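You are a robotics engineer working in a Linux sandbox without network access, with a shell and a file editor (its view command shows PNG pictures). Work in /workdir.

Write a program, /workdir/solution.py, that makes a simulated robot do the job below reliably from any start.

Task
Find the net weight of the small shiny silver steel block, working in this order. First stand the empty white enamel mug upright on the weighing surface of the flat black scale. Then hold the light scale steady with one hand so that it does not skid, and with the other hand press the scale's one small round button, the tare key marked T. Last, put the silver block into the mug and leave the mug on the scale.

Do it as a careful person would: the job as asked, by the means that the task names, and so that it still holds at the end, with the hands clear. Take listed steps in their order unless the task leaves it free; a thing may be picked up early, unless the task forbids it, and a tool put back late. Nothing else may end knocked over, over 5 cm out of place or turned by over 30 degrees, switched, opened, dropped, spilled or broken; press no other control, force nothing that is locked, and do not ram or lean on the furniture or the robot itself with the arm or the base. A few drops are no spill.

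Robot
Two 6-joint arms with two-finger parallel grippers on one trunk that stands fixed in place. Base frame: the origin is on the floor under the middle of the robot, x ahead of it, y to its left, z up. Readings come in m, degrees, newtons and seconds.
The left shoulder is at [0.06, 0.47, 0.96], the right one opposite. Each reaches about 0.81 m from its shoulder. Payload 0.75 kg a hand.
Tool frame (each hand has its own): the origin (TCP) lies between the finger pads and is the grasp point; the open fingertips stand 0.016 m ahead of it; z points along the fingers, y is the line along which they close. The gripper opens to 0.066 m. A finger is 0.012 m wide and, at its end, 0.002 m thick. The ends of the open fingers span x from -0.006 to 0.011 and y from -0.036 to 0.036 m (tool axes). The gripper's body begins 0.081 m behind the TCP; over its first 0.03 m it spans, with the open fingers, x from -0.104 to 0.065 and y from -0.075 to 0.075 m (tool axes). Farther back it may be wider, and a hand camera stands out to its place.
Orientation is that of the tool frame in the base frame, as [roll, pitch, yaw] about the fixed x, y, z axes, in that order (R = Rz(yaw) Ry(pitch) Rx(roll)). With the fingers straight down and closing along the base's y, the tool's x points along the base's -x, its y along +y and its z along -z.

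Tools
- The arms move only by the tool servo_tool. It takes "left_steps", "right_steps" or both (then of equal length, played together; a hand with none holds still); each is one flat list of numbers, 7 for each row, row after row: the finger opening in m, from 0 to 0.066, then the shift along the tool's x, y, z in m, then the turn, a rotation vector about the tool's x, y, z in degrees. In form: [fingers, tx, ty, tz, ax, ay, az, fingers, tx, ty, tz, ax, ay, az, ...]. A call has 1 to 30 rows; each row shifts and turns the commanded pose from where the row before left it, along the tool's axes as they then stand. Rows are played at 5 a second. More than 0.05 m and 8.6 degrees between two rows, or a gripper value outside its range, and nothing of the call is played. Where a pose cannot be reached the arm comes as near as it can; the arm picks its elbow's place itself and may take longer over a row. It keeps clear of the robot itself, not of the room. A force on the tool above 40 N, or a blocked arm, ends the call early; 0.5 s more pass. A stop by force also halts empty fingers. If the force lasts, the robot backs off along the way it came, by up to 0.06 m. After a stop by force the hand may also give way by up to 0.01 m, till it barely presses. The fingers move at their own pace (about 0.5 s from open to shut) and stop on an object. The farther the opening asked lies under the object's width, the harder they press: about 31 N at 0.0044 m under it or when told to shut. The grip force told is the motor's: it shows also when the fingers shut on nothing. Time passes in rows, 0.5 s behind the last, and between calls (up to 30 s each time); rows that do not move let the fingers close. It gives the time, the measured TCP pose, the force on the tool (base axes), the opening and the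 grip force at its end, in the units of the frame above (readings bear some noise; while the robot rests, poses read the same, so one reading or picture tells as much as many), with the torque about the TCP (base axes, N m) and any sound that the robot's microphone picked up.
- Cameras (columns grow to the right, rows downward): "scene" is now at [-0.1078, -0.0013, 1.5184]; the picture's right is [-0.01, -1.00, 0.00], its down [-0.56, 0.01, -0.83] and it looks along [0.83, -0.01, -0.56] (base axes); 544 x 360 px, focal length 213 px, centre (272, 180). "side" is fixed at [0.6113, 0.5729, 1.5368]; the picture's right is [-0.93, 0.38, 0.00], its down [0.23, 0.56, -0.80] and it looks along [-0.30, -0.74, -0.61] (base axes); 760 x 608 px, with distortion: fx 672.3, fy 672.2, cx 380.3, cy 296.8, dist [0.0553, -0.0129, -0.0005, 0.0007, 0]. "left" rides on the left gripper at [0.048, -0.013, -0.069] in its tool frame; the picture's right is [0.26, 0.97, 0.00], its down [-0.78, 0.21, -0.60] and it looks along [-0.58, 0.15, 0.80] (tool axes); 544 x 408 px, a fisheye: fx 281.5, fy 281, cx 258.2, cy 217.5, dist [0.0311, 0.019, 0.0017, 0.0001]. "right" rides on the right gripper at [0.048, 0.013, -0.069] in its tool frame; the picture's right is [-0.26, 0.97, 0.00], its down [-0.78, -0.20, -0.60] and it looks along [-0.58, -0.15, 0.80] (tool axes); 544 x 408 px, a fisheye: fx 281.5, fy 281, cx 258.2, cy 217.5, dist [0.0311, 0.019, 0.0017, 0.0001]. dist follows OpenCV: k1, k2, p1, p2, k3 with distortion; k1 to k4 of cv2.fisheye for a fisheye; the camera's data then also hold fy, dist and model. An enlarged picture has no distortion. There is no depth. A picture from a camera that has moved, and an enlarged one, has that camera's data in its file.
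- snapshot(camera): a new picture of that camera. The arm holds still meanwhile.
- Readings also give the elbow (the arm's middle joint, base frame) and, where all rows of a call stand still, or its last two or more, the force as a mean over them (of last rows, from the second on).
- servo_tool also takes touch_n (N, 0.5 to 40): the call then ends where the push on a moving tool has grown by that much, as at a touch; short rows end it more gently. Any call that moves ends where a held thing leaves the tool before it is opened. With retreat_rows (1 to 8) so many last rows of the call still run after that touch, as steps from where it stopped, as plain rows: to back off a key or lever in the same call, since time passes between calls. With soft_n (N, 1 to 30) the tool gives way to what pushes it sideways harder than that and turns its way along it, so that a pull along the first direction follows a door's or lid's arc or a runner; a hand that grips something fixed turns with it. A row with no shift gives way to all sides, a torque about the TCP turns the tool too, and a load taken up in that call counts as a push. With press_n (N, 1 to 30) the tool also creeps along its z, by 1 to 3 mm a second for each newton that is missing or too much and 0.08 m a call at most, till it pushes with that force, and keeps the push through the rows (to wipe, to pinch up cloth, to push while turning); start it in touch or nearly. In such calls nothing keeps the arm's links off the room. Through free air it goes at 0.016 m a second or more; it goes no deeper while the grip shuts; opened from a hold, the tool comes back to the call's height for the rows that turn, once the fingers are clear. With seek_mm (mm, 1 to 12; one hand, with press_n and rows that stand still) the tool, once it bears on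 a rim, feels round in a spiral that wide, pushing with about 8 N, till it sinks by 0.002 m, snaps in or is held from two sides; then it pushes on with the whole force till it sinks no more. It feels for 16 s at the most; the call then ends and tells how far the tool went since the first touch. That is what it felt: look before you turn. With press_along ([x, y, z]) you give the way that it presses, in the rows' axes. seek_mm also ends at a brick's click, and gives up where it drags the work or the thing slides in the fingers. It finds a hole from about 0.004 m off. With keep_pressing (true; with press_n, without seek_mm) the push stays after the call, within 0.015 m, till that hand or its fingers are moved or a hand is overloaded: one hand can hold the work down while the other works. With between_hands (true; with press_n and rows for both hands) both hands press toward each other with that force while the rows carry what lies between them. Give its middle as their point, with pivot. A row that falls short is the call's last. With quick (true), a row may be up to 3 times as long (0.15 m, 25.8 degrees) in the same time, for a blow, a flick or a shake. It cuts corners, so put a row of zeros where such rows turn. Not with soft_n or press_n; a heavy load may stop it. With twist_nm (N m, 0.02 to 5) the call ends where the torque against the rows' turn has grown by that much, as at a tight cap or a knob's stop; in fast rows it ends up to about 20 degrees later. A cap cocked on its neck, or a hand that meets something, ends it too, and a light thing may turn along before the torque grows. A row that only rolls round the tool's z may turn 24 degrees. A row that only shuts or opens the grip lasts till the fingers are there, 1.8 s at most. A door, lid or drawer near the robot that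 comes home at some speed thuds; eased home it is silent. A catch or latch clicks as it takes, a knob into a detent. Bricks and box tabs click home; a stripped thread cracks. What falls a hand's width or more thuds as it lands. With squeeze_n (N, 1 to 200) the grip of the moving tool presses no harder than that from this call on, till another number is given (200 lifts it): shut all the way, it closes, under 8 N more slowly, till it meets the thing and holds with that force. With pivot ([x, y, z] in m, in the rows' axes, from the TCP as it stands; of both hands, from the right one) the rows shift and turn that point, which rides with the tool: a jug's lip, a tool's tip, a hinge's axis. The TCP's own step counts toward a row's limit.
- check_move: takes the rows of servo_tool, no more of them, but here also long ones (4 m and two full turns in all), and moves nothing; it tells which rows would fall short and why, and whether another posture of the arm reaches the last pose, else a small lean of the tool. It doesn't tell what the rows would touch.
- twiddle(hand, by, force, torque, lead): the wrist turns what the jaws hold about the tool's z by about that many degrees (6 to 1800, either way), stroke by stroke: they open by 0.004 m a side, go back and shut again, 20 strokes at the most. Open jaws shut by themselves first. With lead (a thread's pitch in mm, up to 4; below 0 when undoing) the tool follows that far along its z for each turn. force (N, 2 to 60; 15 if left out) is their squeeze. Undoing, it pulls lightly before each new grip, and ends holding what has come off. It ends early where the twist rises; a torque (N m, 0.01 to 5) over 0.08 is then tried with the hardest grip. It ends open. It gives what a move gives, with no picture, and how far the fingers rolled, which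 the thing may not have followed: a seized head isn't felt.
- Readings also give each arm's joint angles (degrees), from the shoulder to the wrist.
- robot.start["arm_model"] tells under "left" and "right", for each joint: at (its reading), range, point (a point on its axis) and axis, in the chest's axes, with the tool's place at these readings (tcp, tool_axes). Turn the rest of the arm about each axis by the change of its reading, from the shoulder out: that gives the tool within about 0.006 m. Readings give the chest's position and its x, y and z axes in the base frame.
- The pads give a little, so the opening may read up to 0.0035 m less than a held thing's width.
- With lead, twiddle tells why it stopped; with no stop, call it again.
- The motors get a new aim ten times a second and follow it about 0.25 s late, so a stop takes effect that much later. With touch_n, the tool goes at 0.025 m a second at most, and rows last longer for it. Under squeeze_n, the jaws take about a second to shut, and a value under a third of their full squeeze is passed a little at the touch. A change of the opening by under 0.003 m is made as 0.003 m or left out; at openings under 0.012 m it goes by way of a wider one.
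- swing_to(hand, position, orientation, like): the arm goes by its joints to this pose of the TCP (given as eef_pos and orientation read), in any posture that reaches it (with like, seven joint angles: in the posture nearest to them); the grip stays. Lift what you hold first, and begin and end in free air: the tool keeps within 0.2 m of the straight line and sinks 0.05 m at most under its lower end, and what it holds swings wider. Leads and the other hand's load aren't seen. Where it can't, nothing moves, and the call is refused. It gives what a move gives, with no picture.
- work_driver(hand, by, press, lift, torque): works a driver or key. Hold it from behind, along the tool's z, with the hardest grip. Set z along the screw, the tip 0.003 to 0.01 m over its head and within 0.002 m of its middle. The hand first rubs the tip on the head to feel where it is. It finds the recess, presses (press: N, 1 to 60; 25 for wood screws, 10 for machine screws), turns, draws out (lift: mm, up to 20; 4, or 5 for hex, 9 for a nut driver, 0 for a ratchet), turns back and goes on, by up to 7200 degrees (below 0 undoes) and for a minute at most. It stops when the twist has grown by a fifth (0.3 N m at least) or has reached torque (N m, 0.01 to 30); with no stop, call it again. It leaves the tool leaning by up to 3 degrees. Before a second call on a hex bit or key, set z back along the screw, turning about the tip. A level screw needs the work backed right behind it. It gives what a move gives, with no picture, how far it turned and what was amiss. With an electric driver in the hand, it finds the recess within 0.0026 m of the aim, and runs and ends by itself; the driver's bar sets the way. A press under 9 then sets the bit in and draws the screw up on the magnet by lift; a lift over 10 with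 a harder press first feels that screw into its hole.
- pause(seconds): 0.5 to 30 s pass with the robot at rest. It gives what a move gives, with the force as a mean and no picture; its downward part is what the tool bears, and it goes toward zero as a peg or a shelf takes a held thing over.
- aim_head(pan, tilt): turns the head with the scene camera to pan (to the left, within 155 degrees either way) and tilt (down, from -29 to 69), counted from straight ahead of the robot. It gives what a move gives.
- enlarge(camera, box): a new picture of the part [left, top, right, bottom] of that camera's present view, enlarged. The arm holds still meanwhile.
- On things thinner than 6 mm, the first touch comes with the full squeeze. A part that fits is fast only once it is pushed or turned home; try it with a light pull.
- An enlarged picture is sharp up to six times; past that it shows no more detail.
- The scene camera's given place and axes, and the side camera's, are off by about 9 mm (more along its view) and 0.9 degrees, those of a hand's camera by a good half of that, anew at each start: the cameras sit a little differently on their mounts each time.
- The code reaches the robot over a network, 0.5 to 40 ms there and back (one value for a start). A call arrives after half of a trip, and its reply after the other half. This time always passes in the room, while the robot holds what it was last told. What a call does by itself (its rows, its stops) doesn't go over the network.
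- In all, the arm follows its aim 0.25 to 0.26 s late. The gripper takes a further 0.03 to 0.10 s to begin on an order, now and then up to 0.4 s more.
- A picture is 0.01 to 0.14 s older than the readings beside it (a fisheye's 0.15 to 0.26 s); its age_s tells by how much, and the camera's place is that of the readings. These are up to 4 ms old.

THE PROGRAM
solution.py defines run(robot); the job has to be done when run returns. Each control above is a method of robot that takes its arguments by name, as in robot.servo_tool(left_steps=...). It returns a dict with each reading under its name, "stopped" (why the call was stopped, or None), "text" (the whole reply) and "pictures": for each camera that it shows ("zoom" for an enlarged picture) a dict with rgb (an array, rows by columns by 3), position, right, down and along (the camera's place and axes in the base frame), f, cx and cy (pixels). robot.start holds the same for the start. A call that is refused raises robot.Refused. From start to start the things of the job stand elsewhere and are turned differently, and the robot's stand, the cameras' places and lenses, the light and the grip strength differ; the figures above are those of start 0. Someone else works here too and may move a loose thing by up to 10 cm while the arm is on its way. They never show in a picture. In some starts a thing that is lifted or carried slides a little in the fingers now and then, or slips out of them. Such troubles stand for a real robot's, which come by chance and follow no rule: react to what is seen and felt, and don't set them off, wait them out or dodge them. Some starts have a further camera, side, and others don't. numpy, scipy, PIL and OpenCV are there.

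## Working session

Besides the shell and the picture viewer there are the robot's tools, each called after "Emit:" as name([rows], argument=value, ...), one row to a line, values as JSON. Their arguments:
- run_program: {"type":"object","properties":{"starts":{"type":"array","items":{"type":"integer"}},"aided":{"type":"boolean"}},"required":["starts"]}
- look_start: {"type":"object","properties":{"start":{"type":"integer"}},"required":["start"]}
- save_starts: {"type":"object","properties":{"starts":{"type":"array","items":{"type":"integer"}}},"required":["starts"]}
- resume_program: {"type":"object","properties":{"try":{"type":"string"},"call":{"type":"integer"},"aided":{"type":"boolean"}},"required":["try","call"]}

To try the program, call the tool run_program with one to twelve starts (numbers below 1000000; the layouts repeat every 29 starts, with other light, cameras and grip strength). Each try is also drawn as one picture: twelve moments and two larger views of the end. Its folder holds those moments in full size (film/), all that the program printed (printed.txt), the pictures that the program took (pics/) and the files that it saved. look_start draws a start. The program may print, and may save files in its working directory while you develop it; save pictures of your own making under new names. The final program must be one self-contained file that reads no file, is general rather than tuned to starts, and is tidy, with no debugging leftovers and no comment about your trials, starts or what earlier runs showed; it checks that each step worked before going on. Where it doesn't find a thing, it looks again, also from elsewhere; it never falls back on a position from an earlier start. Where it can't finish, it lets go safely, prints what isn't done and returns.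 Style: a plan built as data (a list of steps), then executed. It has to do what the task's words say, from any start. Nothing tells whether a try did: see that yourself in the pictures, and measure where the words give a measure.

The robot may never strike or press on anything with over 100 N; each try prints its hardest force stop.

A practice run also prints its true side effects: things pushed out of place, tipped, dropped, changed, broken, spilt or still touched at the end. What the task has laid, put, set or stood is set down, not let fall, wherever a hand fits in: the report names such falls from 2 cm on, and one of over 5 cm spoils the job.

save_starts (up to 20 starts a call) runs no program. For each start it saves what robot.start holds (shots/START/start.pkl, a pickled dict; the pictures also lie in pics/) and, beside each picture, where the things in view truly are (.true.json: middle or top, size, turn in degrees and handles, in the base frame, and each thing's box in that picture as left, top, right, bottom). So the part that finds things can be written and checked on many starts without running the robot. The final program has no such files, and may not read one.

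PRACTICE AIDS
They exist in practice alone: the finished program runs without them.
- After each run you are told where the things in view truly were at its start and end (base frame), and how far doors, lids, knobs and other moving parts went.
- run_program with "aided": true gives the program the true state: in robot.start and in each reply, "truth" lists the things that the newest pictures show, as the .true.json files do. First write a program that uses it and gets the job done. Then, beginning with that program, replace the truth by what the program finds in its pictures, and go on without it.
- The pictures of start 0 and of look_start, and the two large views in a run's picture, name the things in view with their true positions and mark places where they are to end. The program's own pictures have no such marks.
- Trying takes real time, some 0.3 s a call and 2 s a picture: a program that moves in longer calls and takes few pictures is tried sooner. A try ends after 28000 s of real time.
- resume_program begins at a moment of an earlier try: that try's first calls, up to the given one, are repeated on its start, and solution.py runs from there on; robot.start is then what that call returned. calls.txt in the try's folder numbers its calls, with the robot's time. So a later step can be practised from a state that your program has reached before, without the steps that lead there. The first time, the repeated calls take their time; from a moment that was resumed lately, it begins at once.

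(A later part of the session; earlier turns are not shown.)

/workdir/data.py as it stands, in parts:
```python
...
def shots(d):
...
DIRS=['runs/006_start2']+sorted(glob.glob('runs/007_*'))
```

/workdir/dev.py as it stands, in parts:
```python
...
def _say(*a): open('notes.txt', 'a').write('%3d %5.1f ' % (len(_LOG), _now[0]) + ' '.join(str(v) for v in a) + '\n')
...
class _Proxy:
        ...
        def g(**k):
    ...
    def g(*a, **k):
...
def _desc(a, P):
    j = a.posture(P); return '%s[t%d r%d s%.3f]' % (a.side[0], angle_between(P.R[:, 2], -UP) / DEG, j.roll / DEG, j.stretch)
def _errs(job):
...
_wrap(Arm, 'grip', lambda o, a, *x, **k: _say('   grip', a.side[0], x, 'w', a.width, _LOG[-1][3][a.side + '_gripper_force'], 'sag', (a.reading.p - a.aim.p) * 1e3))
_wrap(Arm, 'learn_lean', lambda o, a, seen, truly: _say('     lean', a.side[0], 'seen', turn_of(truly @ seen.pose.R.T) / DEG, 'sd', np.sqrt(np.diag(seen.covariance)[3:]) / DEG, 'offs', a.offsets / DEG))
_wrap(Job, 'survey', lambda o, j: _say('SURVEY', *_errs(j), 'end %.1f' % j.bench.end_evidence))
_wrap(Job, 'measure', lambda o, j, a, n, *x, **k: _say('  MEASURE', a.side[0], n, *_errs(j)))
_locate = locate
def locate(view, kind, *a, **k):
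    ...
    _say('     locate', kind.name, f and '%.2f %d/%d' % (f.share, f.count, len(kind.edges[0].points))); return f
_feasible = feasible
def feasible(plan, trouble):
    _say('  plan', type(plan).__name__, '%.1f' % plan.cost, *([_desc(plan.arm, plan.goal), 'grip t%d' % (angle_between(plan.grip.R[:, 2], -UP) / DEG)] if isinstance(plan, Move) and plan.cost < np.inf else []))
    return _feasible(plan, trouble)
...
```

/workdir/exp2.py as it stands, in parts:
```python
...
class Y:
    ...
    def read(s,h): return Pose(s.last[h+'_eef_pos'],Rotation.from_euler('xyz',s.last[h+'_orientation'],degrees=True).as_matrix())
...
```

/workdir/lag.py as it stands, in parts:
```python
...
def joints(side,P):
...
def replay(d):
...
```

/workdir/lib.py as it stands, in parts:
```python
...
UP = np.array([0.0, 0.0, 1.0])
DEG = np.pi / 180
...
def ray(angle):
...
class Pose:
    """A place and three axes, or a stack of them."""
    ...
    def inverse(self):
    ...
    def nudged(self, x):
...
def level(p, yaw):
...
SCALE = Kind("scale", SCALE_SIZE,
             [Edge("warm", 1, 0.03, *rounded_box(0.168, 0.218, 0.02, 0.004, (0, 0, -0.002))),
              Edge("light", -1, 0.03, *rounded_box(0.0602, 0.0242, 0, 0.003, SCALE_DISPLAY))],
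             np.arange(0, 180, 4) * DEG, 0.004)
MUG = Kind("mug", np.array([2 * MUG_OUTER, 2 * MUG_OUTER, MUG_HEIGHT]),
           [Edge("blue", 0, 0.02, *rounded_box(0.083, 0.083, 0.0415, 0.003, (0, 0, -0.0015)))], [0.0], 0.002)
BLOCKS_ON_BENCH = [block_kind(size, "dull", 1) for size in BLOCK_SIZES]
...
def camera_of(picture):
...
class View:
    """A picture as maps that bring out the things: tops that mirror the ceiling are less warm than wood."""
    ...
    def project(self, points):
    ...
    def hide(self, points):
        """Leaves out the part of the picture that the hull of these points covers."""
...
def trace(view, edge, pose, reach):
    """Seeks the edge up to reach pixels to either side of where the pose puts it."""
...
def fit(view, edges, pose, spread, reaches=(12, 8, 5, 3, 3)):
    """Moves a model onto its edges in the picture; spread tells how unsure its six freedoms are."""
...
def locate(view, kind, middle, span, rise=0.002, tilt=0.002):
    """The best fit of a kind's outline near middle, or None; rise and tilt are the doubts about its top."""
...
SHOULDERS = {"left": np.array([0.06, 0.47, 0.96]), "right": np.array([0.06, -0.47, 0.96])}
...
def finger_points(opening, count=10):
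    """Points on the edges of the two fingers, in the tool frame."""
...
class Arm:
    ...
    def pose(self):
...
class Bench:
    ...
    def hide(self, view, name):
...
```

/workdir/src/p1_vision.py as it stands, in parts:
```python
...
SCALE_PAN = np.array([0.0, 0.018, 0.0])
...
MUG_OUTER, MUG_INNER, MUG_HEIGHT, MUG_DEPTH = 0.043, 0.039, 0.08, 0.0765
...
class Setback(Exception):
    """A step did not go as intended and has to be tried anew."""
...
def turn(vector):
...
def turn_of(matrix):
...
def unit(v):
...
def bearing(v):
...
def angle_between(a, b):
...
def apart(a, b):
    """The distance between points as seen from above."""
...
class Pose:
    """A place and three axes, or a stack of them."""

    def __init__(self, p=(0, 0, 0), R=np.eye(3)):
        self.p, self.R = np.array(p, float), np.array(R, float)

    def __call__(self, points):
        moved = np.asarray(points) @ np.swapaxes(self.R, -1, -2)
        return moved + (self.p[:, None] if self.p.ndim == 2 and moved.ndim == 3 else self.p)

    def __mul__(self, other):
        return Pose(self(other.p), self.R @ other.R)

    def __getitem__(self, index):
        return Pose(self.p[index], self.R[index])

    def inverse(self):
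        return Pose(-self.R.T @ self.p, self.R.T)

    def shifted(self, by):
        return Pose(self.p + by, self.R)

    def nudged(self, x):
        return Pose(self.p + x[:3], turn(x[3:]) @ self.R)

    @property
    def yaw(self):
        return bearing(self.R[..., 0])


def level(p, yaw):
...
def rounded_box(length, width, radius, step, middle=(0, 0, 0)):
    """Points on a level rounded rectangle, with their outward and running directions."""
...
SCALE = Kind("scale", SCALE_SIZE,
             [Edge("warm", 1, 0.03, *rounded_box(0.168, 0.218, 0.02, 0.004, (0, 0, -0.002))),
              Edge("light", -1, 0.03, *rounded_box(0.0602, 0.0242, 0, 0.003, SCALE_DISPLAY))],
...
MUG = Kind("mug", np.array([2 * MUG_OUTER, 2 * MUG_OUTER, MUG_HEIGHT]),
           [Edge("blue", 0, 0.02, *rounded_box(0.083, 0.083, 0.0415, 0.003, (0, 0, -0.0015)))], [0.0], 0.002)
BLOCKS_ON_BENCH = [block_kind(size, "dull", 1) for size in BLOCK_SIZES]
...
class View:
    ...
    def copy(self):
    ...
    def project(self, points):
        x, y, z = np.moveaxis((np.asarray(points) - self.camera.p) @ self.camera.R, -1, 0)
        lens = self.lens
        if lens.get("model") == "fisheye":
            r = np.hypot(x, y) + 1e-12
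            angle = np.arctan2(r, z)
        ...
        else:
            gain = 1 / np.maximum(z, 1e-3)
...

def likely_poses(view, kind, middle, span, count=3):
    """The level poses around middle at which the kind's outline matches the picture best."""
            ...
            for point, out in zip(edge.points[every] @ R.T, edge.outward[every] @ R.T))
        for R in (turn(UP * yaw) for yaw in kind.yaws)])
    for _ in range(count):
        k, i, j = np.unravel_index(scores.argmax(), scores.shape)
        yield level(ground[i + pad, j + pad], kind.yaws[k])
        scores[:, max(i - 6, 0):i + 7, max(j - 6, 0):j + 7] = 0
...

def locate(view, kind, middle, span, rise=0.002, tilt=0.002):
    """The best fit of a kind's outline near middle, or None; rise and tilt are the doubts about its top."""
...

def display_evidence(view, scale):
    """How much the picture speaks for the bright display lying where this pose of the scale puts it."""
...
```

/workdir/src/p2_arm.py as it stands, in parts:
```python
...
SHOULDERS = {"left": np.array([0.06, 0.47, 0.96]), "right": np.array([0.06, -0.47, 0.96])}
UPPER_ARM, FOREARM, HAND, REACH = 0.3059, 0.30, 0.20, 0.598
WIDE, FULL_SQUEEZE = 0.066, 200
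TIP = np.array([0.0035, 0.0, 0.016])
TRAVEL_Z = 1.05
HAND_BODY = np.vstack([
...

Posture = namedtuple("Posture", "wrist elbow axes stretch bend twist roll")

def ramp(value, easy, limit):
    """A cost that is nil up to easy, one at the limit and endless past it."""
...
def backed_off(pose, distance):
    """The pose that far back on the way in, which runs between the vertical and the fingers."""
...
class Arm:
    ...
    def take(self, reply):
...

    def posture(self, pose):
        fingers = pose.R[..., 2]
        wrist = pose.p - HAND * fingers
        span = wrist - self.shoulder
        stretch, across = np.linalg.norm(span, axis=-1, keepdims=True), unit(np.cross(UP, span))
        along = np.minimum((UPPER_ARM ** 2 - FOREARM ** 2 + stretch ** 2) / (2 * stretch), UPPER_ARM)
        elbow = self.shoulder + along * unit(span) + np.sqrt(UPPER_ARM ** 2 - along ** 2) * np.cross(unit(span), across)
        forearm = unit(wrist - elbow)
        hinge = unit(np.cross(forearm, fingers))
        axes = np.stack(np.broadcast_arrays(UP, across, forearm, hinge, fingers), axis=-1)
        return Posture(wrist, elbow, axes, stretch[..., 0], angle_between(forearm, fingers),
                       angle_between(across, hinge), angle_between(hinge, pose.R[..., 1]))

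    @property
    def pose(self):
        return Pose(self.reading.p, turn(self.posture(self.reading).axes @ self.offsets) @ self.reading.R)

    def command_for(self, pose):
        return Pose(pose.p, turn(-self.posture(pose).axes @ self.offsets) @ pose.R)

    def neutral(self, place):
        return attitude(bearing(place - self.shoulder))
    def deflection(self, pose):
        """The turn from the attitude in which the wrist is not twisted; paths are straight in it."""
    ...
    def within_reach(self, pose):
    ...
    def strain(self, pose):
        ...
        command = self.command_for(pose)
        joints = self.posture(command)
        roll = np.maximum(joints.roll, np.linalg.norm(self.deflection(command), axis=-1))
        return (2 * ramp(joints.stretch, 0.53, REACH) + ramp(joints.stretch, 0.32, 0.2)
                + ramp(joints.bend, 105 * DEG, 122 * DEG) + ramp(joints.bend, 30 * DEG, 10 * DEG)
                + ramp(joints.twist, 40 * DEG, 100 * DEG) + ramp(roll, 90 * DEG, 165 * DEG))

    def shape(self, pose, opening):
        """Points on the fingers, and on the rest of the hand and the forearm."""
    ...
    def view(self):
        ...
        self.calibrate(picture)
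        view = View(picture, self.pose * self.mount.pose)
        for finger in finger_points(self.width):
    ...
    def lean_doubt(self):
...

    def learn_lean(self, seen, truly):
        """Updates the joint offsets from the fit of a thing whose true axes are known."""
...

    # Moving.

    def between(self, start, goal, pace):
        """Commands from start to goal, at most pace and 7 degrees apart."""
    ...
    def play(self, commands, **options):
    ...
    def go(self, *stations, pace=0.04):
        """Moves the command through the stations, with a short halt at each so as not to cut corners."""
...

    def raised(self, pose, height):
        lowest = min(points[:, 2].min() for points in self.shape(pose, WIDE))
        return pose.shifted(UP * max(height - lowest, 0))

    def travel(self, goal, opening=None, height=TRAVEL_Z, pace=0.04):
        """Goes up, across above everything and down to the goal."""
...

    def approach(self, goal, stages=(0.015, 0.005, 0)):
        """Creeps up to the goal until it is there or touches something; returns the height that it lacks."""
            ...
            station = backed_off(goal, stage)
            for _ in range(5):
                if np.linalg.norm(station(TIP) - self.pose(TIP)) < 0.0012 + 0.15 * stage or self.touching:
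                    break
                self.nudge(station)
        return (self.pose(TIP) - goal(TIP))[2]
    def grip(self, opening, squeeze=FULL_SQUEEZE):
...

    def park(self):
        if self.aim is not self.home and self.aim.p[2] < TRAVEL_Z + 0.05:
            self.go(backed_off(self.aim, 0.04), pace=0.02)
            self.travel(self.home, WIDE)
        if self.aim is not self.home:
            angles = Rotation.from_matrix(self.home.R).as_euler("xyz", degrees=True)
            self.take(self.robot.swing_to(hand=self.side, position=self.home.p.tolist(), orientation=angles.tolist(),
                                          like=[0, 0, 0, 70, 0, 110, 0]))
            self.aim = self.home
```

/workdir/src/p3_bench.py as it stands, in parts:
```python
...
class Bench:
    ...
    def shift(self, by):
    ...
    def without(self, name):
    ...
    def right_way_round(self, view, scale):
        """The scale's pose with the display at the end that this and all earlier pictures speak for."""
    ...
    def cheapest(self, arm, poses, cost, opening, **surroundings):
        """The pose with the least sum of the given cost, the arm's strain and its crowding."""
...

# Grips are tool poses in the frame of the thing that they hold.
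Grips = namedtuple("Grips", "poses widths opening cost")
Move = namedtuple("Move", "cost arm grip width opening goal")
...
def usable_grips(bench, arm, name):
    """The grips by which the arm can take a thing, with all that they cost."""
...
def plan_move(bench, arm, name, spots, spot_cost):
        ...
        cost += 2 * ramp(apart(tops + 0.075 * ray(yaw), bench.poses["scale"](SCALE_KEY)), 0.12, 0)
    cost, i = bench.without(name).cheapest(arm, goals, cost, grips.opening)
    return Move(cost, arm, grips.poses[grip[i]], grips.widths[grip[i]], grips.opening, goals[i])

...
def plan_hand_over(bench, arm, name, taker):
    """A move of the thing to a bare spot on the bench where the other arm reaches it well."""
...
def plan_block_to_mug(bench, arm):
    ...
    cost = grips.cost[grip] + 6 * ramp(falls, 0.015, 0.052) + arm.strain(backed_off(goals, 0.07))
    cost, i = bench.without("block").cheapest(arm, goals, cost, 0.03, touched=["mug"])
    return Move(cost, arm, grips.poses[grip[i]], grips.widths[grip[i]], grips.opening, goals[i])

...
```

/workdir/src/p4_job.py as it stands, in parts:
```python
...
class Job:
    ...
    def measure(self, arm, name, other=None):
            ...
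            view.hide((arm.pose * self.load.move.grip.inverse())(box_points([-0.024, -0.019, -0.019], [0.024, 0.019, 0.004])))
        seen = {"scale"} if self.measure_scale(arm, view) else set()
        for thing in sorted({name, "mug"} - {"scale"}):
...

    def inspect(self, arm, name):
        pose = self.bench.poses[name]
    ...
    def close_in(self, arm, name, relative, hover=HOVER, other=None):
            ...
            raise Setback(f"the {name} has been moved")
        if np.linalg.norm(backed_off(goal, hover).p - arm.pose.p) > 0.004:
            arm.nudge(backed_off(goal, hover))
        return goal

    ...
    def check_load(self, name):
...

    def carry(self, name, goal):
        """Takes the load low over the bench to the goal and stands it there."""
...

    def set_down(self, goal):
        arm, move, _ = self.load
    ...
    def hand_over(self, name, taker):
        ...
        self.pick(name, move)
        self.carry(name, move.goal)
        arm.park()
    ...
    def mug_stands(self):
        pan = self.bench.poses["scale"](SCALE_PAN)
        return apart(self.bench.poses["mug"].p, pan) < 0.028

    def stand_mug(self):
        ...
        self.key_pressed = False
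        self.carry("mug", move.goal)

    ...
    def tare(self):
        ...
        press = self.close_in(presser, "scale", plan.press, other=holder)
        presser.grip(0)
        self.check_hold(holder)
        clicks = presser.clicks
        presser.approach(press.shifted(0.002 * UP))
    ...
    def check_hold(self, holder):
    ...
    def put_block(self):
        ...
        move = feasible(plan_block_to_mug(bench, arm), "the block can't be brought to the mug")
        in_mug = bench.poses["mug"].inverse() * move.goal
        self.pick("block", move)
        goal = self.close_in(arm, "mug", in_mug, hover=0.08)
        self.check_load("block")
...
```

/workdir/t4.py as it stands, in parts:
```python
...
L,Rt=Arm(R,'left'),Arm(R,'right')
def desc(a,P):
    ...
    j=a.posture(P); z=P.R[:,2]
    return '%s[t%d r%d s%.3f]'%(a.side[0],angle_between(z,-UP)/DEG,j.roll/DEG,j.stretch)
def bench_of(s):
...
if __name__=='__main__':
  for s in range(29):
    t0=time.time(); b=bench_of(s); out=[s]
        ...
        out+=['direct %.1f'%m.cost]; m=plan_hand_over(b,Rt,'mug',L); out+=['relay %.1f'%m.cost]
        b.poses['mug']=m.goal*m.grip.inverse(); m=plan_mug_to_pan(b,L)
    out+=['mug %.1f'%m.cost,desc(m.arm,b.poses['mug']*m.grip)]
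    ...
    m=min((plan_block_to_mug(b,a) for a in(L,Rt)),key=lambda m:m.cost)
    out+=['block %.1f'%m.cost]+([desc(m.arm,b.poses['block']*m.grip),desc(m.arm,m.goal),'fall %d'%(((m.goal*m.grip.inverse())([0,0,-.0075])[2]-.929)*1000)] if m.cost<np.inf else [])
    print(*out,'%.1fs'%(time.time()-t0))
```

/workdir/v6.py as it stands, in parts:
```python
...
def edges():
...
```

```bash
cd /workdir; cat > cal.py <<'EOF'
from lib import *
from data import *; from scipy.optimize import least_squares; from truth import start
np.set_printoptions(precision=2,suppress=True,linewidth=170)
NAMES={'scale':'parts scale','mug':'enamel mug','block':'steel spacer block'}; KINDS={'scale':SCALE,'mug':MUG,'block':BLOCKS_ON_BENCH[0]}
def true(T,n):
    o=T[NAMES[n]]; p=np.array(o['centre'])+UP*o['size'][2]/2
    if n=='mug': p=p-.016*ray(o['yaw']*DEG)
    if abs(p[2]-{'scale':.918,'block':.915,'mug':.98}[n])<.002: p[2]={'scale':.918,'block':.915,'mug':.98}[n]
    return level(p,o['yaw']*DEG)
obs=[]
for d in DIRS+['runs/012_start1']:
    for s in shots(d):
        if s['cam']=='scene' or any(v not in s['T'] for v in NAMES.values()) or s['T'][NAMES['block']]['centre'][2]>.91: continue
        v=View(s['pic'],camera_of(s['pic'])); h=s['cam']
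        P=Pose(s['read'][h+'_eef_pos'],Rotation.from_euler('xyz',s['read'][h+'_orientation'],degrees=True).as_matrix())
        for f in finger_points(.066): v.hide(P(f))
        S=true(s['T'],'scale'); f=locate(v,SCALE._replace(yaws=S.yaw+np.arange(-2,3)*3*DEG),S.p,(.04,.04),.01,.06)
        if not f or f.count<90 or f.share<.8: continue
        f=fit(v,SCALE.edges,f.pose,[.02,.02,.02,.1,.1,.1],(5,3,3)); v.camera=S*f.pose.inverse()*v.camera
        items=[('scale',0,S,*trace(v,SCALE.edges[0],S,3)[:3]),('scale',1,S,*trace(v,SCALE.edges[1],S,3)[:3])]; out=[]
        for n in('mug','block'):
            t=true(s['T'],n); g=locate(v,KINDS[n]._replace(yaws=[t.yaw]),t.p,(.02,.02),.01,.005)
            if g and g.count>.6*len(KINDS[n].edges[0].points): items.append((n,0,t,*trace(v,KINDS[n].edges[0],level(g.pose.p,g.pose.yaw if n=='block' else t.yaw),3)[:3])); out+=[n,(g.pose.p-t.p)*1e3,'d %.2f'%np.linalg.norm(v.camera.p-t.p)]
        if len(items)>2: obs.append((v,v.camera,items)); print(d[-3:],h[0],s['tag'],'d %.2f'%np.linalg.norm(v.camera.p-S.p),*out)
IDX={('scale',0):0,('scale',1):2,('mug',0):4,('block',0):6}
def res(x):
    r=[]
    for k,(v,cam,items) in enumerate(obs):
        y=x[8+13*k:21+13*k]; v.camera=cam.nudged(y[:6]*1e-3); r.append(y[6:]/np.array([.4,.4,5,.4,.4,.4,5]))
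        for n,e,t,target,normal,found in items:
            E=KINDS[n].edges[e]; i=IDX[n,e]; t=t.nudged({'scale':np.r_[0,0,0,0,0,y[8]],'mug':np.r_[y[6:8],0,0,0,0],'block':np.r_[y[9:11],0,0,0,y[12]]}[n]*1e-3)
            r.append(.5*(((v.project(t(E.points+1e-3*(x[i]*E.outward+x[i+1]*UP)))-target)*normal).sum(1))[found])
    return np.concatenate(r)
s=least_squares(res,np.zeros(8+13*len(obs)),loss='soft_l1',max_nfev=15)
print('outward,z (mm): scale,display,mug,block',s.x[:8],'rms',np.sqrt(np.mean(s.fun**2))*2)
EOF
time python3 cal.py
```

```text
100 l scale d 0.18 block [-0.25 -2.71 -2.7 ] d 0.28
100 l scale d 0.17 block [-0.74  2.12  0.69] d 0.25
101 l block d 0.34 block [-8.09 16.99 14.13] d 0.22
101 l block d 0.28 block [ 2.83  0.21 -1.49] d 0.12
102 l scale d 0.20 block [-0.33 -0.96 -2.5 ] d 0.27
102 r block d 0.26 block [-2.33 -0.75  2.06] d 0.13
102 r mug d 0.44 mug [-29.56 -17.8   11.91] d 0.19
103 l block d 0.31 block [-0.69 -0.69  0.97] d 0.20
103 r mug d 0.38 mug [-3.37 -2.92  5.13] d 0.15
104 l scale d 0.21 block [-0.85 -2.52 -3.84] d 0.28
104 r block d 0.31 block [-2.98 -1.07  3.36] d 0.16
105 l block d 0.32 block [-0.92 -0.61  1.05] d 0.20
105 r block d 0.27 block [ -6.4  -21.54  -2.49] d 0.19
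105 r mug d 0.38 block [-0.43 17.44  0.98] d 0.38
106 l block d 0.28 block [-0.43  0.63  0.9 ] d 0.21
106 l block d 0.24 block [ 1.76  1.83 -1.43] d 0.12
106 l mug d 0.33 mug [-4.13  0.45  9.71] d 0.16
106 r block d 0.26 block [-0.27 -2.09  4.8 ] d 0.16
106 r mug d 0.39 mug [-4.54 -0.38  5.67] d 0.15
107 r mug d 0.39 mug [-3.18 -1.83  3.89] d 0.15
108 l block d 0.31 mug [  6.59 -17.46  -3.97] d 0.38 block [-0.42 -1.64  0.42] d 0.19
108 r mug d 0.44 mug [ 2.47 10.48 17.26] d 0.15
109 l scale d 0.23 block [-0.05  0.31 -0.1 ] d 0.29
109 r block d 0.27 block [-2.88 -0.69  0.3 ] d 0.14
111 l block d 0.33 block [-0.97 -1.2   1.27] d 0.21
111 r mug d 0.36 mug [-1.27 -4.39  5.22] d 0.14 block [-0.09 -9.93  4.99] d 0.32
rt1 r  d 0.35 mug [-1.25 -5.26  3.42] d 0.33 block [ 0.17 -8.63  6.13] d 0.36
rt1 l  d 0.22 mug [1.64 0.92 6.91] d 0.15
rt1 l  d 0.22 mug [1.99 0.9  6.72] d 0.14
rt1 l  d 0.24 mug [1.57 0.75 7.79] d 0.16 block [-0.53  0.52 -1.15] d 0.28
rt1 r  d 0.35 mug [-0.84 -5.87  3.78] d 0.33 block [ 0.23 -8.61  6.41] d 0.36
rt1 l  d 0.22 mug [1.38 0.38 6.38] d 0.14
rt1 r  d 0.35 mug [-1.19 -6.38  4.05] d 0.33 block [ 0.15 -8.11  6.01] d 0.35
rt1 l  d 0.22 mug [1.34 0.4  6.44] d 0.14
rt1 l  d 0.22 mug [1.54 0.62 6.48] d 0.14
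rt1 l  d 0.23 block [-0.06  1.3   0.32] d 0.13
rt1 l  d 0.22 mug [1.65 0.62 6.52] d 0.14
outward,z (mm): scale,display,mug,block [-0.15  0.85  0.13  1.26  1.46  2.27  0.13  0.46] rms 1.2156416945561113
real	1m12.469s
user	1m16.924s
sys	0m1.339s
```

```bash
cd /workdir; cat > lagstat.py <<'EOF'
from lag import *
import glob
for d in sys.argv[1:]:
    R=list(replay(d))
    for h in('left','right'):
        A=np.array([np.r_[m,dq,lag] for i,hh,m,dq,lag,r in R if hh==h])
        if not len(A): continue
        out=[]
        for j in range(6):
            sel=lambda s:A[(s*A[:,6+j]>(.5 if j else .3))&(np.abs(A[:,6:12]).max(1)<12),12+j]
            out+=['|']+['%s%s'%(c,np.percentile(sel(s),[10,50,90]).round(1).tolist() if len(sel(s))>2 else '-') for s,c in((1,'+'),(-1,'-'))]
        print(d[-4:],h[0],*out[:9]); print('      ',*out[9:])
EOF
python3 lagstat.py runs/012_start1; python3 - <<'EOF'
import sys; sys.argv=['']
import os; os.chdir('/workdir'); sys.path.insert(0,'.')
from lag import *
for i,h,m,dq,lag,r in replay('runs/012_start1'):
    if dq[1]<-.3 and np.abs(dq).max()<15: print(i,h[0],'r %.2f'%apart(np.array(r[h+'_eef_pos']),SHOULDERS[h]),m[1:3],dq[1:3],lag[1:3])
EOF
```

```text
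art1 l | +[0.1, 0.2, 0.2] -[-0.4, -0.2, -0.1] | +[-0.5, -0.2, 0.1] -[-2.9, -1.9, -0.9] | +[-0.1, 0.2, 0.6] -[-1.1, -0.9, -0.7]
       | +[0.0, 0.3, 0.6] -[-0.5, -0.4, -0.0] | +[-0.1, 0.2, 0.3] -[-0.5, -0.3, -0.1] | +[-0.0, 0.2, 0.4] -[-0.4, -0.2, 0.1]
art1 r | +- -- | +[-0.5, -0.2, -0.1] -- | +[-0.3, 0.1, 0.4] -[-1.4, -1.1, -0.5]
       | +- -[0.1, 0.3, 0.4] | +[-0.2, 0.2, 0.4] -[-0.7, -0.5, -0.2] | +[-0.3, -0.2, 0.0] -[-0.6, -0.3, -0.0]
25 l r 0.59 [ 41.3  48.9] [ -0.5  -3.0] [ -2.8  -0.7]
26 l r 0.59 [ 40.9  48.9] [ -0.4   0.0] [ -2.4  -0.7]
35 l r 0.58 [ 39.7  50.8] [ -2.9   1.1] [ -2.8  -0.5]
36 l r 0.56 [ 37.6  54.2] [ -2.1   3.4] [ -2.9   0.2]
37 l r 0.55 [ 36.5  56.3] [ -1.1   2.1] [ -3.0   0.3]
38 l r 0.54 [ 35.5  58.2] [ -1.0   2.0] [ -2.9  -0.0]
39 l r 0.54 [ 34.8  59.5] [ -0.7   1.2] [ -2.8  -0.0]
53 l r 0.19 [-16.1  86.1] [ -0.8   0.6] [ -1.0   0.0]
88 r r 0.70 [ 55.4  39.2] [ -0.4  -5.9] [ -2.9  -1.3]
102 r r 0.70 [ 56.6  42.5] [ -3.6   4.4] [ -3.2   0.1]
108 l r 0.19 [-16.0  85.8] [ -0.7   0.3] [ -1.1   0.3]
118 l r 0.50 [ 30.1  51.9] [ -2.0  -0.1] [ -2.4   0.1]
145 l r 0.51 [ 39.6  51.1] [ -0.4   1.6] [ -1.4   0.6]
147 l r 0.51 [ 39.2  52.0] [ -0.4   0.9] [ -1.1   0.8]
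148 l r 0.51 [ 38.5  53.2] [ -0.7   1.2] [ -0.3   0.7]
149 l r 0.51 [ 38.0  54.2] [ -0.5   0.9] [  0.3   0.9]
153 l r 0.19 [-16.0  85.8] [ -1.1   0.5] [ -1.1   0.2]
179 l r 0.19 [-16.0  86.0] [ -1.1   0.6] [ -1.1   0.1]
233 r r 0.70 [ 56.5  40.6] [ -3.8   3.1] [ -3.2   0.4]
237 l r 0.46 [ 29.2  79.5] [ -1.0  -2.9] [ -2.3  -1.1]
239 l r 0.19 [-16.0  85.8] [ -0.8   0.2] [ -1.1   0.3]
281 l r 0.38 [ 22.6  98.1] [ -1.7  -2.2] [ -1.9  -0.9]
284 l r 0.19 [-16.1  86.0] [ -1.0   0.3] [ -1.0   0.1]
327 l r 0.54 [ 34.7  54.1] [ -1.2  -5.2] [ -2.6  -0.9]
329 l r 0.19 [-15.9  85.9] [ -0.7   0.4] [ -1.2   0.1]
```

```bash
cd /workdir; python3 - <<'EOF'
s=open('/workdir/src/p2_arm.py').read()
s=s.replace('''UPPER_ARM, FOREARM, HAND, REACH = 0.3059, 0.30, 0.20, 0.598''','''UPPER_ARM, FOREARM, HAND, REACH = 0.3059, 0.30, 0.20, 0.600''')
s=s.replace('''Posture = namedtuple("Posture", "wrist elbow axes stretch bend twist roll")''','''# Angles run from the base's swing over shoulder, elbow, forearm twist and wrist bend to the tool's roll.
Posture = namedtuple("Posture", "angles wrist elbow axes stretch")''')
old=s[s.index("    def posture(self"):s.index("    @property\n    def pose(")]
new='''    def posture(self, pose):
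        wrist = pose.p - HAND * pose.R[..., 2]
        span = wrist - self.shoulder
        stretch = np.linalg.norm(span, axis=-1)
        fold = np.arccos(np.clip((stretch ** 2 - UPPER_ARM ** 2 - FOREARM ** 2) / (2 * UPPER_ARM * FOREARM), -1, 1))
        lean = angle_between(unit(span), UP) - np.arctan2(FOREARM * np.sin(fold), UPPER_ARM + FOREARM * np.cos(fold))
        forearm = Rotation.from_euler("ZY", np.stack([bearing(span), lean + fold], axis=-1)).as_matrix()
        hand = np.swapaxes(forearm, -1, -2) @ pose.R
        angles = [bearing(span), lean, fold, bearing(hand[..., 2]), angle_between(hand[..., 2], UP),
                  np.arctan2(hand[..., 2, 1], -hand[..., 2, 0])]
        hinge = unit(np.cross(forearm[..., 2], pose.R[..., 2]))
        axes = np.stack(np.broadcast_arrays(UP, forearm[..., 1], forearm[..., 2], hinge, pose.R[..., 2]), axis=-1)
        return Posture(np.stack(angles, axis=-1), wrist, wrist - FOREARM * forearm[..., 2], axes, stretch)

    def pose_at(self, angles):
        swing, lean, fold, *hand = angles
        upper, forearm = (Rotation.from_euler("ZY", [swing, pitch]).as_matrix() for pitch in (lean, lean + fold))
        R = forearm @ Rotation.from_euler("ZYZ", hand).as_matrix()
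        return Pose(self.shoulder + UPPER_ARM * upper[:, 2] + FOREARM * forearm[:, 2] + HAND * R[:, 2], R)

'''
s=s.replace(old,new)
old=s[s.index("        joints = self.posture(command)\n"):s.index("    def shape(")]
new='''        joints = self.posture(command)
        twist, bend, roll = np.abs(np.moveaxis(joints.angles[..., 3:], -1, 0)) / DEG
        roll = np.maximum(roll, np.linalg.norm(self.deflection(command), axis=-1) / DEG)
        return (2 * ramp(joints.stretch, 0.53, REACH - 0.002) + ramp(joints.stretch, 0.32, 0.2)
                + ramp(bend, 105, 122) + ramp(bend, 30, 10) + ramp(twist, 40, 100) + ramp(roll, 90, 165))

'''
s=s.replace(old,new)
old=s[s.index("    def travel("):s.index("    @property\n    def touching")]
new='''    def travel(self, goal, opening=None, pace=0.04):
        """Goes up, across above everything and down to the goal."""
        self.opening = self.opening if opening is None else opening
        self.go(self.raised(self.aim), self.raised(self.command_for(goal)), pace=pace)
        self.nudge(goal, pace)

    def nudge(self, goal, pace=0.012):
        """Moves to a near goal, allowing for how each soft joint trails its command in the way that it has to turn."""
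        wanted, now, aimed = (self.posture(pose).angles for pose in (self.within_reach(self.command_for(goal)), self.reading, self.aim))
        lag, lever = aimed - now, apart(self.reading.p, self.shoulder)
        forward = np.maximum(lag, np.array([0.1, -0.5, 0, 0.1, 0.1, 0.1]) * DEG)
        backward = np.minimum(lag, np.array([-0.1, -3.3 * lever, -0.7, -0.1, -0.2, -0.1]) * DEG)
        lag = np.select([wanted - now > 0.1 * DEG, wanted - now < -0.1 * DEG], [forward, backward], lag)
        taut = self.between(self.aim, self.pose_at(now + lag), 0.04)
        self.play(taut + self.between(taut[-1], self.pose_at(wanted + lag), pace))

'''
s=s.replace(old,new)
s=s.replace('''    def raised(self, pose, height):
        lowest = min(points[:, 2].min() for points in self.shape(pose, WIDE))
        return pose.shifted(UP * max(height - lowest, 0))''','''    def raised(self, pose):
        lowest = min(points[:, 2].min() for points in self.shape(pose, WIDE))
        return pose.shifted(UP * max(TRAVEL_Z - lowest, 0))''')
s=s.replace("TRAVEL_Z = 1.05","TRAVEL_Z = 1.06")
s=s.replace('''    def approach(self, goal, stages=(0.015, 0.005, 0)):''','''    def approach(self, goal, stages=(0.025, 0.01, 0.003, 0)):''')
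s=s.replace('''            for _ in range(5):
                if np.linalg.norm(station(TIP) - self.pose(TIP)) < 0.0012 + 0.15 * stage or self.touching:
                    break
                self.nudge(station)''','''            for _ in range(2 if stage else 5):
                if np.linalg.norm(station(TIP) - self.pose(TIP)) < 0.0015 + 0.25 * stage or self.touching:
                    break
                self.nudge(station)''')
old=s[s.index("    def park("):]
new='''    def park(self):
        """Withdraws to beside the shoulder, where the head's view of the bench is free."""
        if self.aim is self.home:
            return
        if self.aim.p[2] < TRAVEL_Z + 0.05:
            self.go(backed_off(self.aim, 0.05), pace=0.02)
            self.opening = WIDE
            self.go(self.raised(self.aim), self.home)
        angles = Rotation.from_matrix(self.home.R).as_euler("xyz", degrees=True)
        self.take(self.robot.swing_to(hand=self.side, position=self.home.p.tolist(), orientation=angles.tolist(),
                                      like=[0, 0, 0, 70, 0, 110, 0]))
        self.aim = self.home
'''
s=s.replace(old,new)
old=s[s.index("    def learn_lean("):s.index("    # Moving.")]
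new='''    def learn_lean(self, seen, yaw):
        """Updates the joint offsets from the fit of a level thing of known yaw; slanted sights count less."""
        axes = self.posture(self.reading).axes
        slant = np.sin(angle_between(unit(self.pose(self.mount.pose.p) - seen.pose.p), UP))
        noise = 2 * seen.covariance[3:, 3:] + np.diag(np.array([0.3, 0.3, 1.5]) * DEG + 1.5 * DEG * slant ** 2) ** 2
        gain = self.doubt @ axes.T @ np.linalg.inv(axes @ self.doubt @ axes.T + noise)
        self.offsets += gain @ turn_of(turn(UP * yaw) @ seen.pose.R.T)
        self.doubt -= gain @ axes @ self.doubt

'''
s=s.replace(old,new)
open('/workdir/src/p2_arm.py','w').write(s)

s=open('/workdir/src/p1_vision.py').read()
s=s.replace('rounded_box(0.168, 0.218, 0.02, 0.004, (0, 0, -0.002))','rounded_box(0.168, 0.218, 0.02, 0.004, (0, 0, -0.0015))')
s=s.replace('rounded_box(0.083, 0.083, 0.0415, 0.003, (0, 0, -0.0015))','rounded_box(0.086, 0.086, MUG_OUTER, 0.003)')
old=s[s.index("def locate("):s.index("def display_evidence(")]
new='''def best_fit(view, kind, poses, spread):
    """The best fit of a kind's outline from these poses, if enough of it shows to fix its place."""
    fits = []
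    for pose in poses:
        pixels = np.ptp(view.project(pose(np.eye(3) * (2 * kind.step + 0.1 * spread[3]))), axis=0).max()
        found = fit(view, kind.edges[:1], pose, spread, np.geomspace(np.clip(pixels, 4, 24), 3, 5).round())
        if found.share > 0.6 and found.count >= 20 and np.trace(found.covariance[:2, :2]) < 0.004 ** 2:
            fits.append(found)
    return max(fits, key=lambda f: f.share * f.count, default=None)


def locate(view, kind, middle, span, rise=0.002, tilt=0.002):
    """Seeks a thing, turned any way, whose top lies around middle; rise and tilt are the doubts about that top."""
    return best_fit(view, kind, likely_poses(view, kind, middle, span, kind.yaws), [0.02, 0.02, rise, tilt, tilt, 0.1])


def relocate(view, kind, known, tilt):
    """Seeks a thing near its known pose."""
    yaws = known.yaw + kind.yaws[:3] - kind.yaws[:3].mean()
    poses = [known, *likely_poses(view, kind, known.p, (0.035, 0.035), yaws)]
    return best_fit(view, kind, poses, [0.02, 0.02, 0.004, tilt, tilt, 0.02 + tilt])


'''
s=s.replace(old,new)
s=s.replace("def likely_poses(view, kind, middle, span, count=3):","def likely_poses(view, kind, middle, span, yaws):").replace("for yaw in kind.yaws)])\n    for _ in range(count):","for yaw in yaws)])\n    for _ in range(3):").replace("ground[i + pad, j + pad], kind.yaws[k])","ground[i + pad, j + pad], yaws[k])")
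s=s.replace("MUG_OUTER, 0.003))], [0.0], 0.002)","MUG_OUTER, 0.003))], np.zeros(1), 0.002)")
open('/workdir/src/p1_vision.py','w').write(s)

s=open('/workdir/src/p3_bench.py').read()
s=s.replace('''# Grips are tool poses in the frame of the thing that they hold.
''','''# Grips are tool poses in the frame of the thing that they hold. A move's goal is a tool pose in the frame of
# the scale, or of the mug where the block goes into it. Pinches and presses are in the scale's frame too.
''')
s=s.replace('''    cost, i = bench.without(name).cheapest(arm, goals, cost, grips.opening)
    return Move(cost, arm, grips.poses[grip[i]], grips.widths[grip[i]], grips.opening, goals[i])''','''    cost, i = bench.without(name).cheapest(arm, goals, cost, grips.opening)
    return Move(cost, arm, grips.poses[grip[i]], grips.widths[grip[i]], grips.opening, bench.poses["scale"].inverse() * goals[i])''')
s=s.replace('''touched=["mug"])
    return Move(cost, arm, grips.poses[grip[i]], grips.widths[grip[i]], grips.opening, goals[i])''','''touched=["mug"])
    return Move(cost, arm, grips.poses[grip[i]], grips.widths[grip[i]], grips.opening, bench.poses["mug"].inverse() * goals[i])''')
open('/workdir/src/p3_bench.py','w').write(s)

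s=open('/workdir/src/p4_job.py').read()
old=s[s.index('        seen = {"scale"} if'):s.index("    def inspect(")]
new='''        seen = {"scale"} if self.measure_scale(arm, view, name == "scale") else set()
        for thing in sorted({name, "mug"} - {"scale"}):
            found = relocate(view, bench.kinds[thing], bench.poses[thing], 0.005)
            if found:
                bench.poses[thing] = level(found.pose.p, (found.pose if thing == "block" else bench.poses[thing]).yaw)
                seen.add(thing)
        if name not in seen:
            raise Setback(f"the {name} is not where it was")
        return view

    def measure_scale(self, arm, view, needed):
        """The scale lies level, so a good sight of it also tells how the hand truly leans."""
        bench, known = self.bench, self.bench.poses["scale"]
        clear = view.copy()
        bench.hide(clear, "mug")
        found = relocate(clear, SCALE, known, arm.lean_doubt())
        if found and found.count > 0.45 * len(SCALE.edges[0].points):
            found = fit(clear, SCALE.edges, bench.right_way_round(clear, found.pose), [0.02] * 3 + [0.1] * 3, (5, 3, 3))
            arm.learn_lean(found, found.pose.yaw + np.sin(2 * (known.yaw - found.pose.yaw)) / 2)
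            found = found._replace(pose=arm.camera * view.camera.inverse() * found.pose)
            view.camera = clear.camera = arm.camera
        elif not (found and needed):
            return False
        scale = fit(clear, SCALE.edges, level(found.pose.p, found.pose.yaw), [0.01, 0.01, 0.004, 0.001, 0.001, 0.02], (8, 5, 3)).pose
        bench.shift(scale.p - known.p)
        bench.poses["scale"] = level(scale.p, scale.yaw)
        return True

'''
s=s.replace(old,new)
s=s.replace('''        if np.linalg.norm(backed_off(goal, hover).p - arm.pose.p) > 0.004:
            arm.nudge(backed_off(goal, hover))
''','')
old=s[s.index("    def carry("):s.index("    def set_down(")]
new='''    def carry(self, name):
        """Takes the load low over the bench to its goal and stands it there."""
        arm, move, origin = self.load
        goal = self.bench.poses["scale"] * move.goal
        carry_z = self.bench.z + 0.045 + self.bench.kinds[name].size[2] + move.grip.p[2]
        start, end = (pose.shifted(UP * (carry_z - pose.p[2])) for pose in (origin, goal))
        for station in (start, *arm.between(start, end, 0.02)[::-4][::-1]):
            arm.nudge(station, pace=0.02)
            self.check_load(name)
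        self.set_down(goal)
        self.bench.poses[name] = goal * move.grip.inverse()

'''
s=s.replace(old,new)
s=s.replace('self.carry(name, move.goal)','self.carry(name)').replace('self.carry("mug", move.goal)','self.carry("mug")')
s=s.replace('''        in_mug = bench.poses["mug"].inverse() * move.goal
''','').replace('"mug", in_mug, hover','"mug", move.goal, hover')
s=s.replace('''        pan = self.bench.poses["scale"](SCALE_PAN)
        return apart(self.bench.poses["mug"].p, pan) < 0.028''','''        off = self.bench.poses["scale"].inverse()(self.bench.poses["mug"].p) - SCALE_PAN
        return np.abs(off[:2]).max() < 0.026''')
s=s.replace('''        presser.grip(0)
        self.check_hold(holder)
''','''        if not self.mug_stands():
            raise Setback("the mug has been moved")
        presser.grip(0)
        self.check_hold(holder)
''')
open('/workdir/src/p4_job.py','w').write(s)

s=open('/workdir/src/p2_arm.py').read()
s=s.replace('''    def command_for(''','''    @property
    def camera(self):
        return self.pose * self.mount.pose

    def command_for(''').replace("View(picture, self.pose * self.mount.pose)","View(picture, self.camera)").replace("self.pose(self.mount.pose.p)","self.camera.p")
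open('/workdir/src/p2_arm.py','w').write(s)

s=open('/workdir/dev.py').read()
s=s.replace("j.roll / DEG","j.angles[5] / DEG")
s=s.replace("lambda o, a, seen, truly: _say('     lean', a.side[0], 'seen', turn_of(truly @ seen.pose.R.T) / DEG","lambda o, a, seen, yaw: _say('     lean', a.side[0], 'seen', turn_of(turn(UP * yaw) @ seen.pose.R.T) / DEG")
old=s[s.index("_locate = locate"):s.index("_feasible =")]
new='''_best_fit = best_fit
def best_fit(view, kind, poses, spread):
    poses = list(poses); f = _best_fit(view, kind, poses, spread)
    _LOG.append(('locate', kind.name, dict(camera=(view.camera.p, view.camera.R), poses=[(P.p, P.R) for P in poses], spread=spread, size=kind.size, clear=np.packbits(view.maps['clear'] > 0)), dict(points=None if not f else view.project(f.pose(np.vstack([e.points for e in kind.edges]))))))
    _say('     locate', kind.name, f and '%.2f %d/%d sd %.1f' % (f.share, f.count, len(kind.edges[0].points), 1e3 * np.trace(f.covariance[:2, :2]) ** .5)); return f
'''
s=s.replace(old,new)
s=s.replace("*([_desc(plan.arm, plan.goal), 'grip t%d'","*(['goal t%d' % (angle_between(plan.goal.R[:, 2], -UP) / DEG), 'grip t%d'")
open('/workdir/dev.py','w').write(s)

s=open('/workdir/t4.py').read()
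s=s.replace("j.roll/DEG","j.angles[5]/DEG").replace("b.poses['mug']=m.goal*m.grip.inverse()","b.poses['mug']=b.poses['scale']*m.goal*m.grip.inverse()").replace("desc(m.arm,m.goal)","desc(m.arm,b.poses['mug']*m.goal)").replace("((m.goal*m.grip.inverse())","((b.poses['mug']*m.goal*m.grip.inverse())").replace("for s in range(29):","for s in map(int,sys.argv[1:]) if sys.argv[1:] else range(29):")
open('/workdir/t4.py','w').write(s)
EOF
./mk dev; python3 - <<'EOF'
import sys; sys.argv=['']; sys.path.insert(0,'/workdir')
from t4 import *
P=L.reading; print(L.posture(P).angles/DEG, R.start['left_joint angles'], (L.pose_at(L.posture(P).angles).p-P.p)*1e3, turn_of(L.pose_at(L.posture(P).angles).R@P.R.T))
b=bench_of(17); m=plan_hand_over(b,Rt,'mug',L); b.poses['mug']=M=b.poses['scale']*m.goal*m.grip.inverse(); print(m.cost,M.p*1e3,M.yaw/DEG,apart(M.p,L.shoulder), usable_grips(b,L,'mug').cost, b.poses['block'].p*1e3)
EOF
```

```text
1191 lib.py
[-50.   22.6  43.    0.  115.  -49.9] [50.0, 11.5, 0.0, 54.2, 0.0, 115.0, 49.9] [ 0. -0. -0.] [-0. -0.  0.]
inf [ 200. -550.  980.] 2.754441152272928e-15 1.0295630140987002 [] [388. -66. 915.]
```

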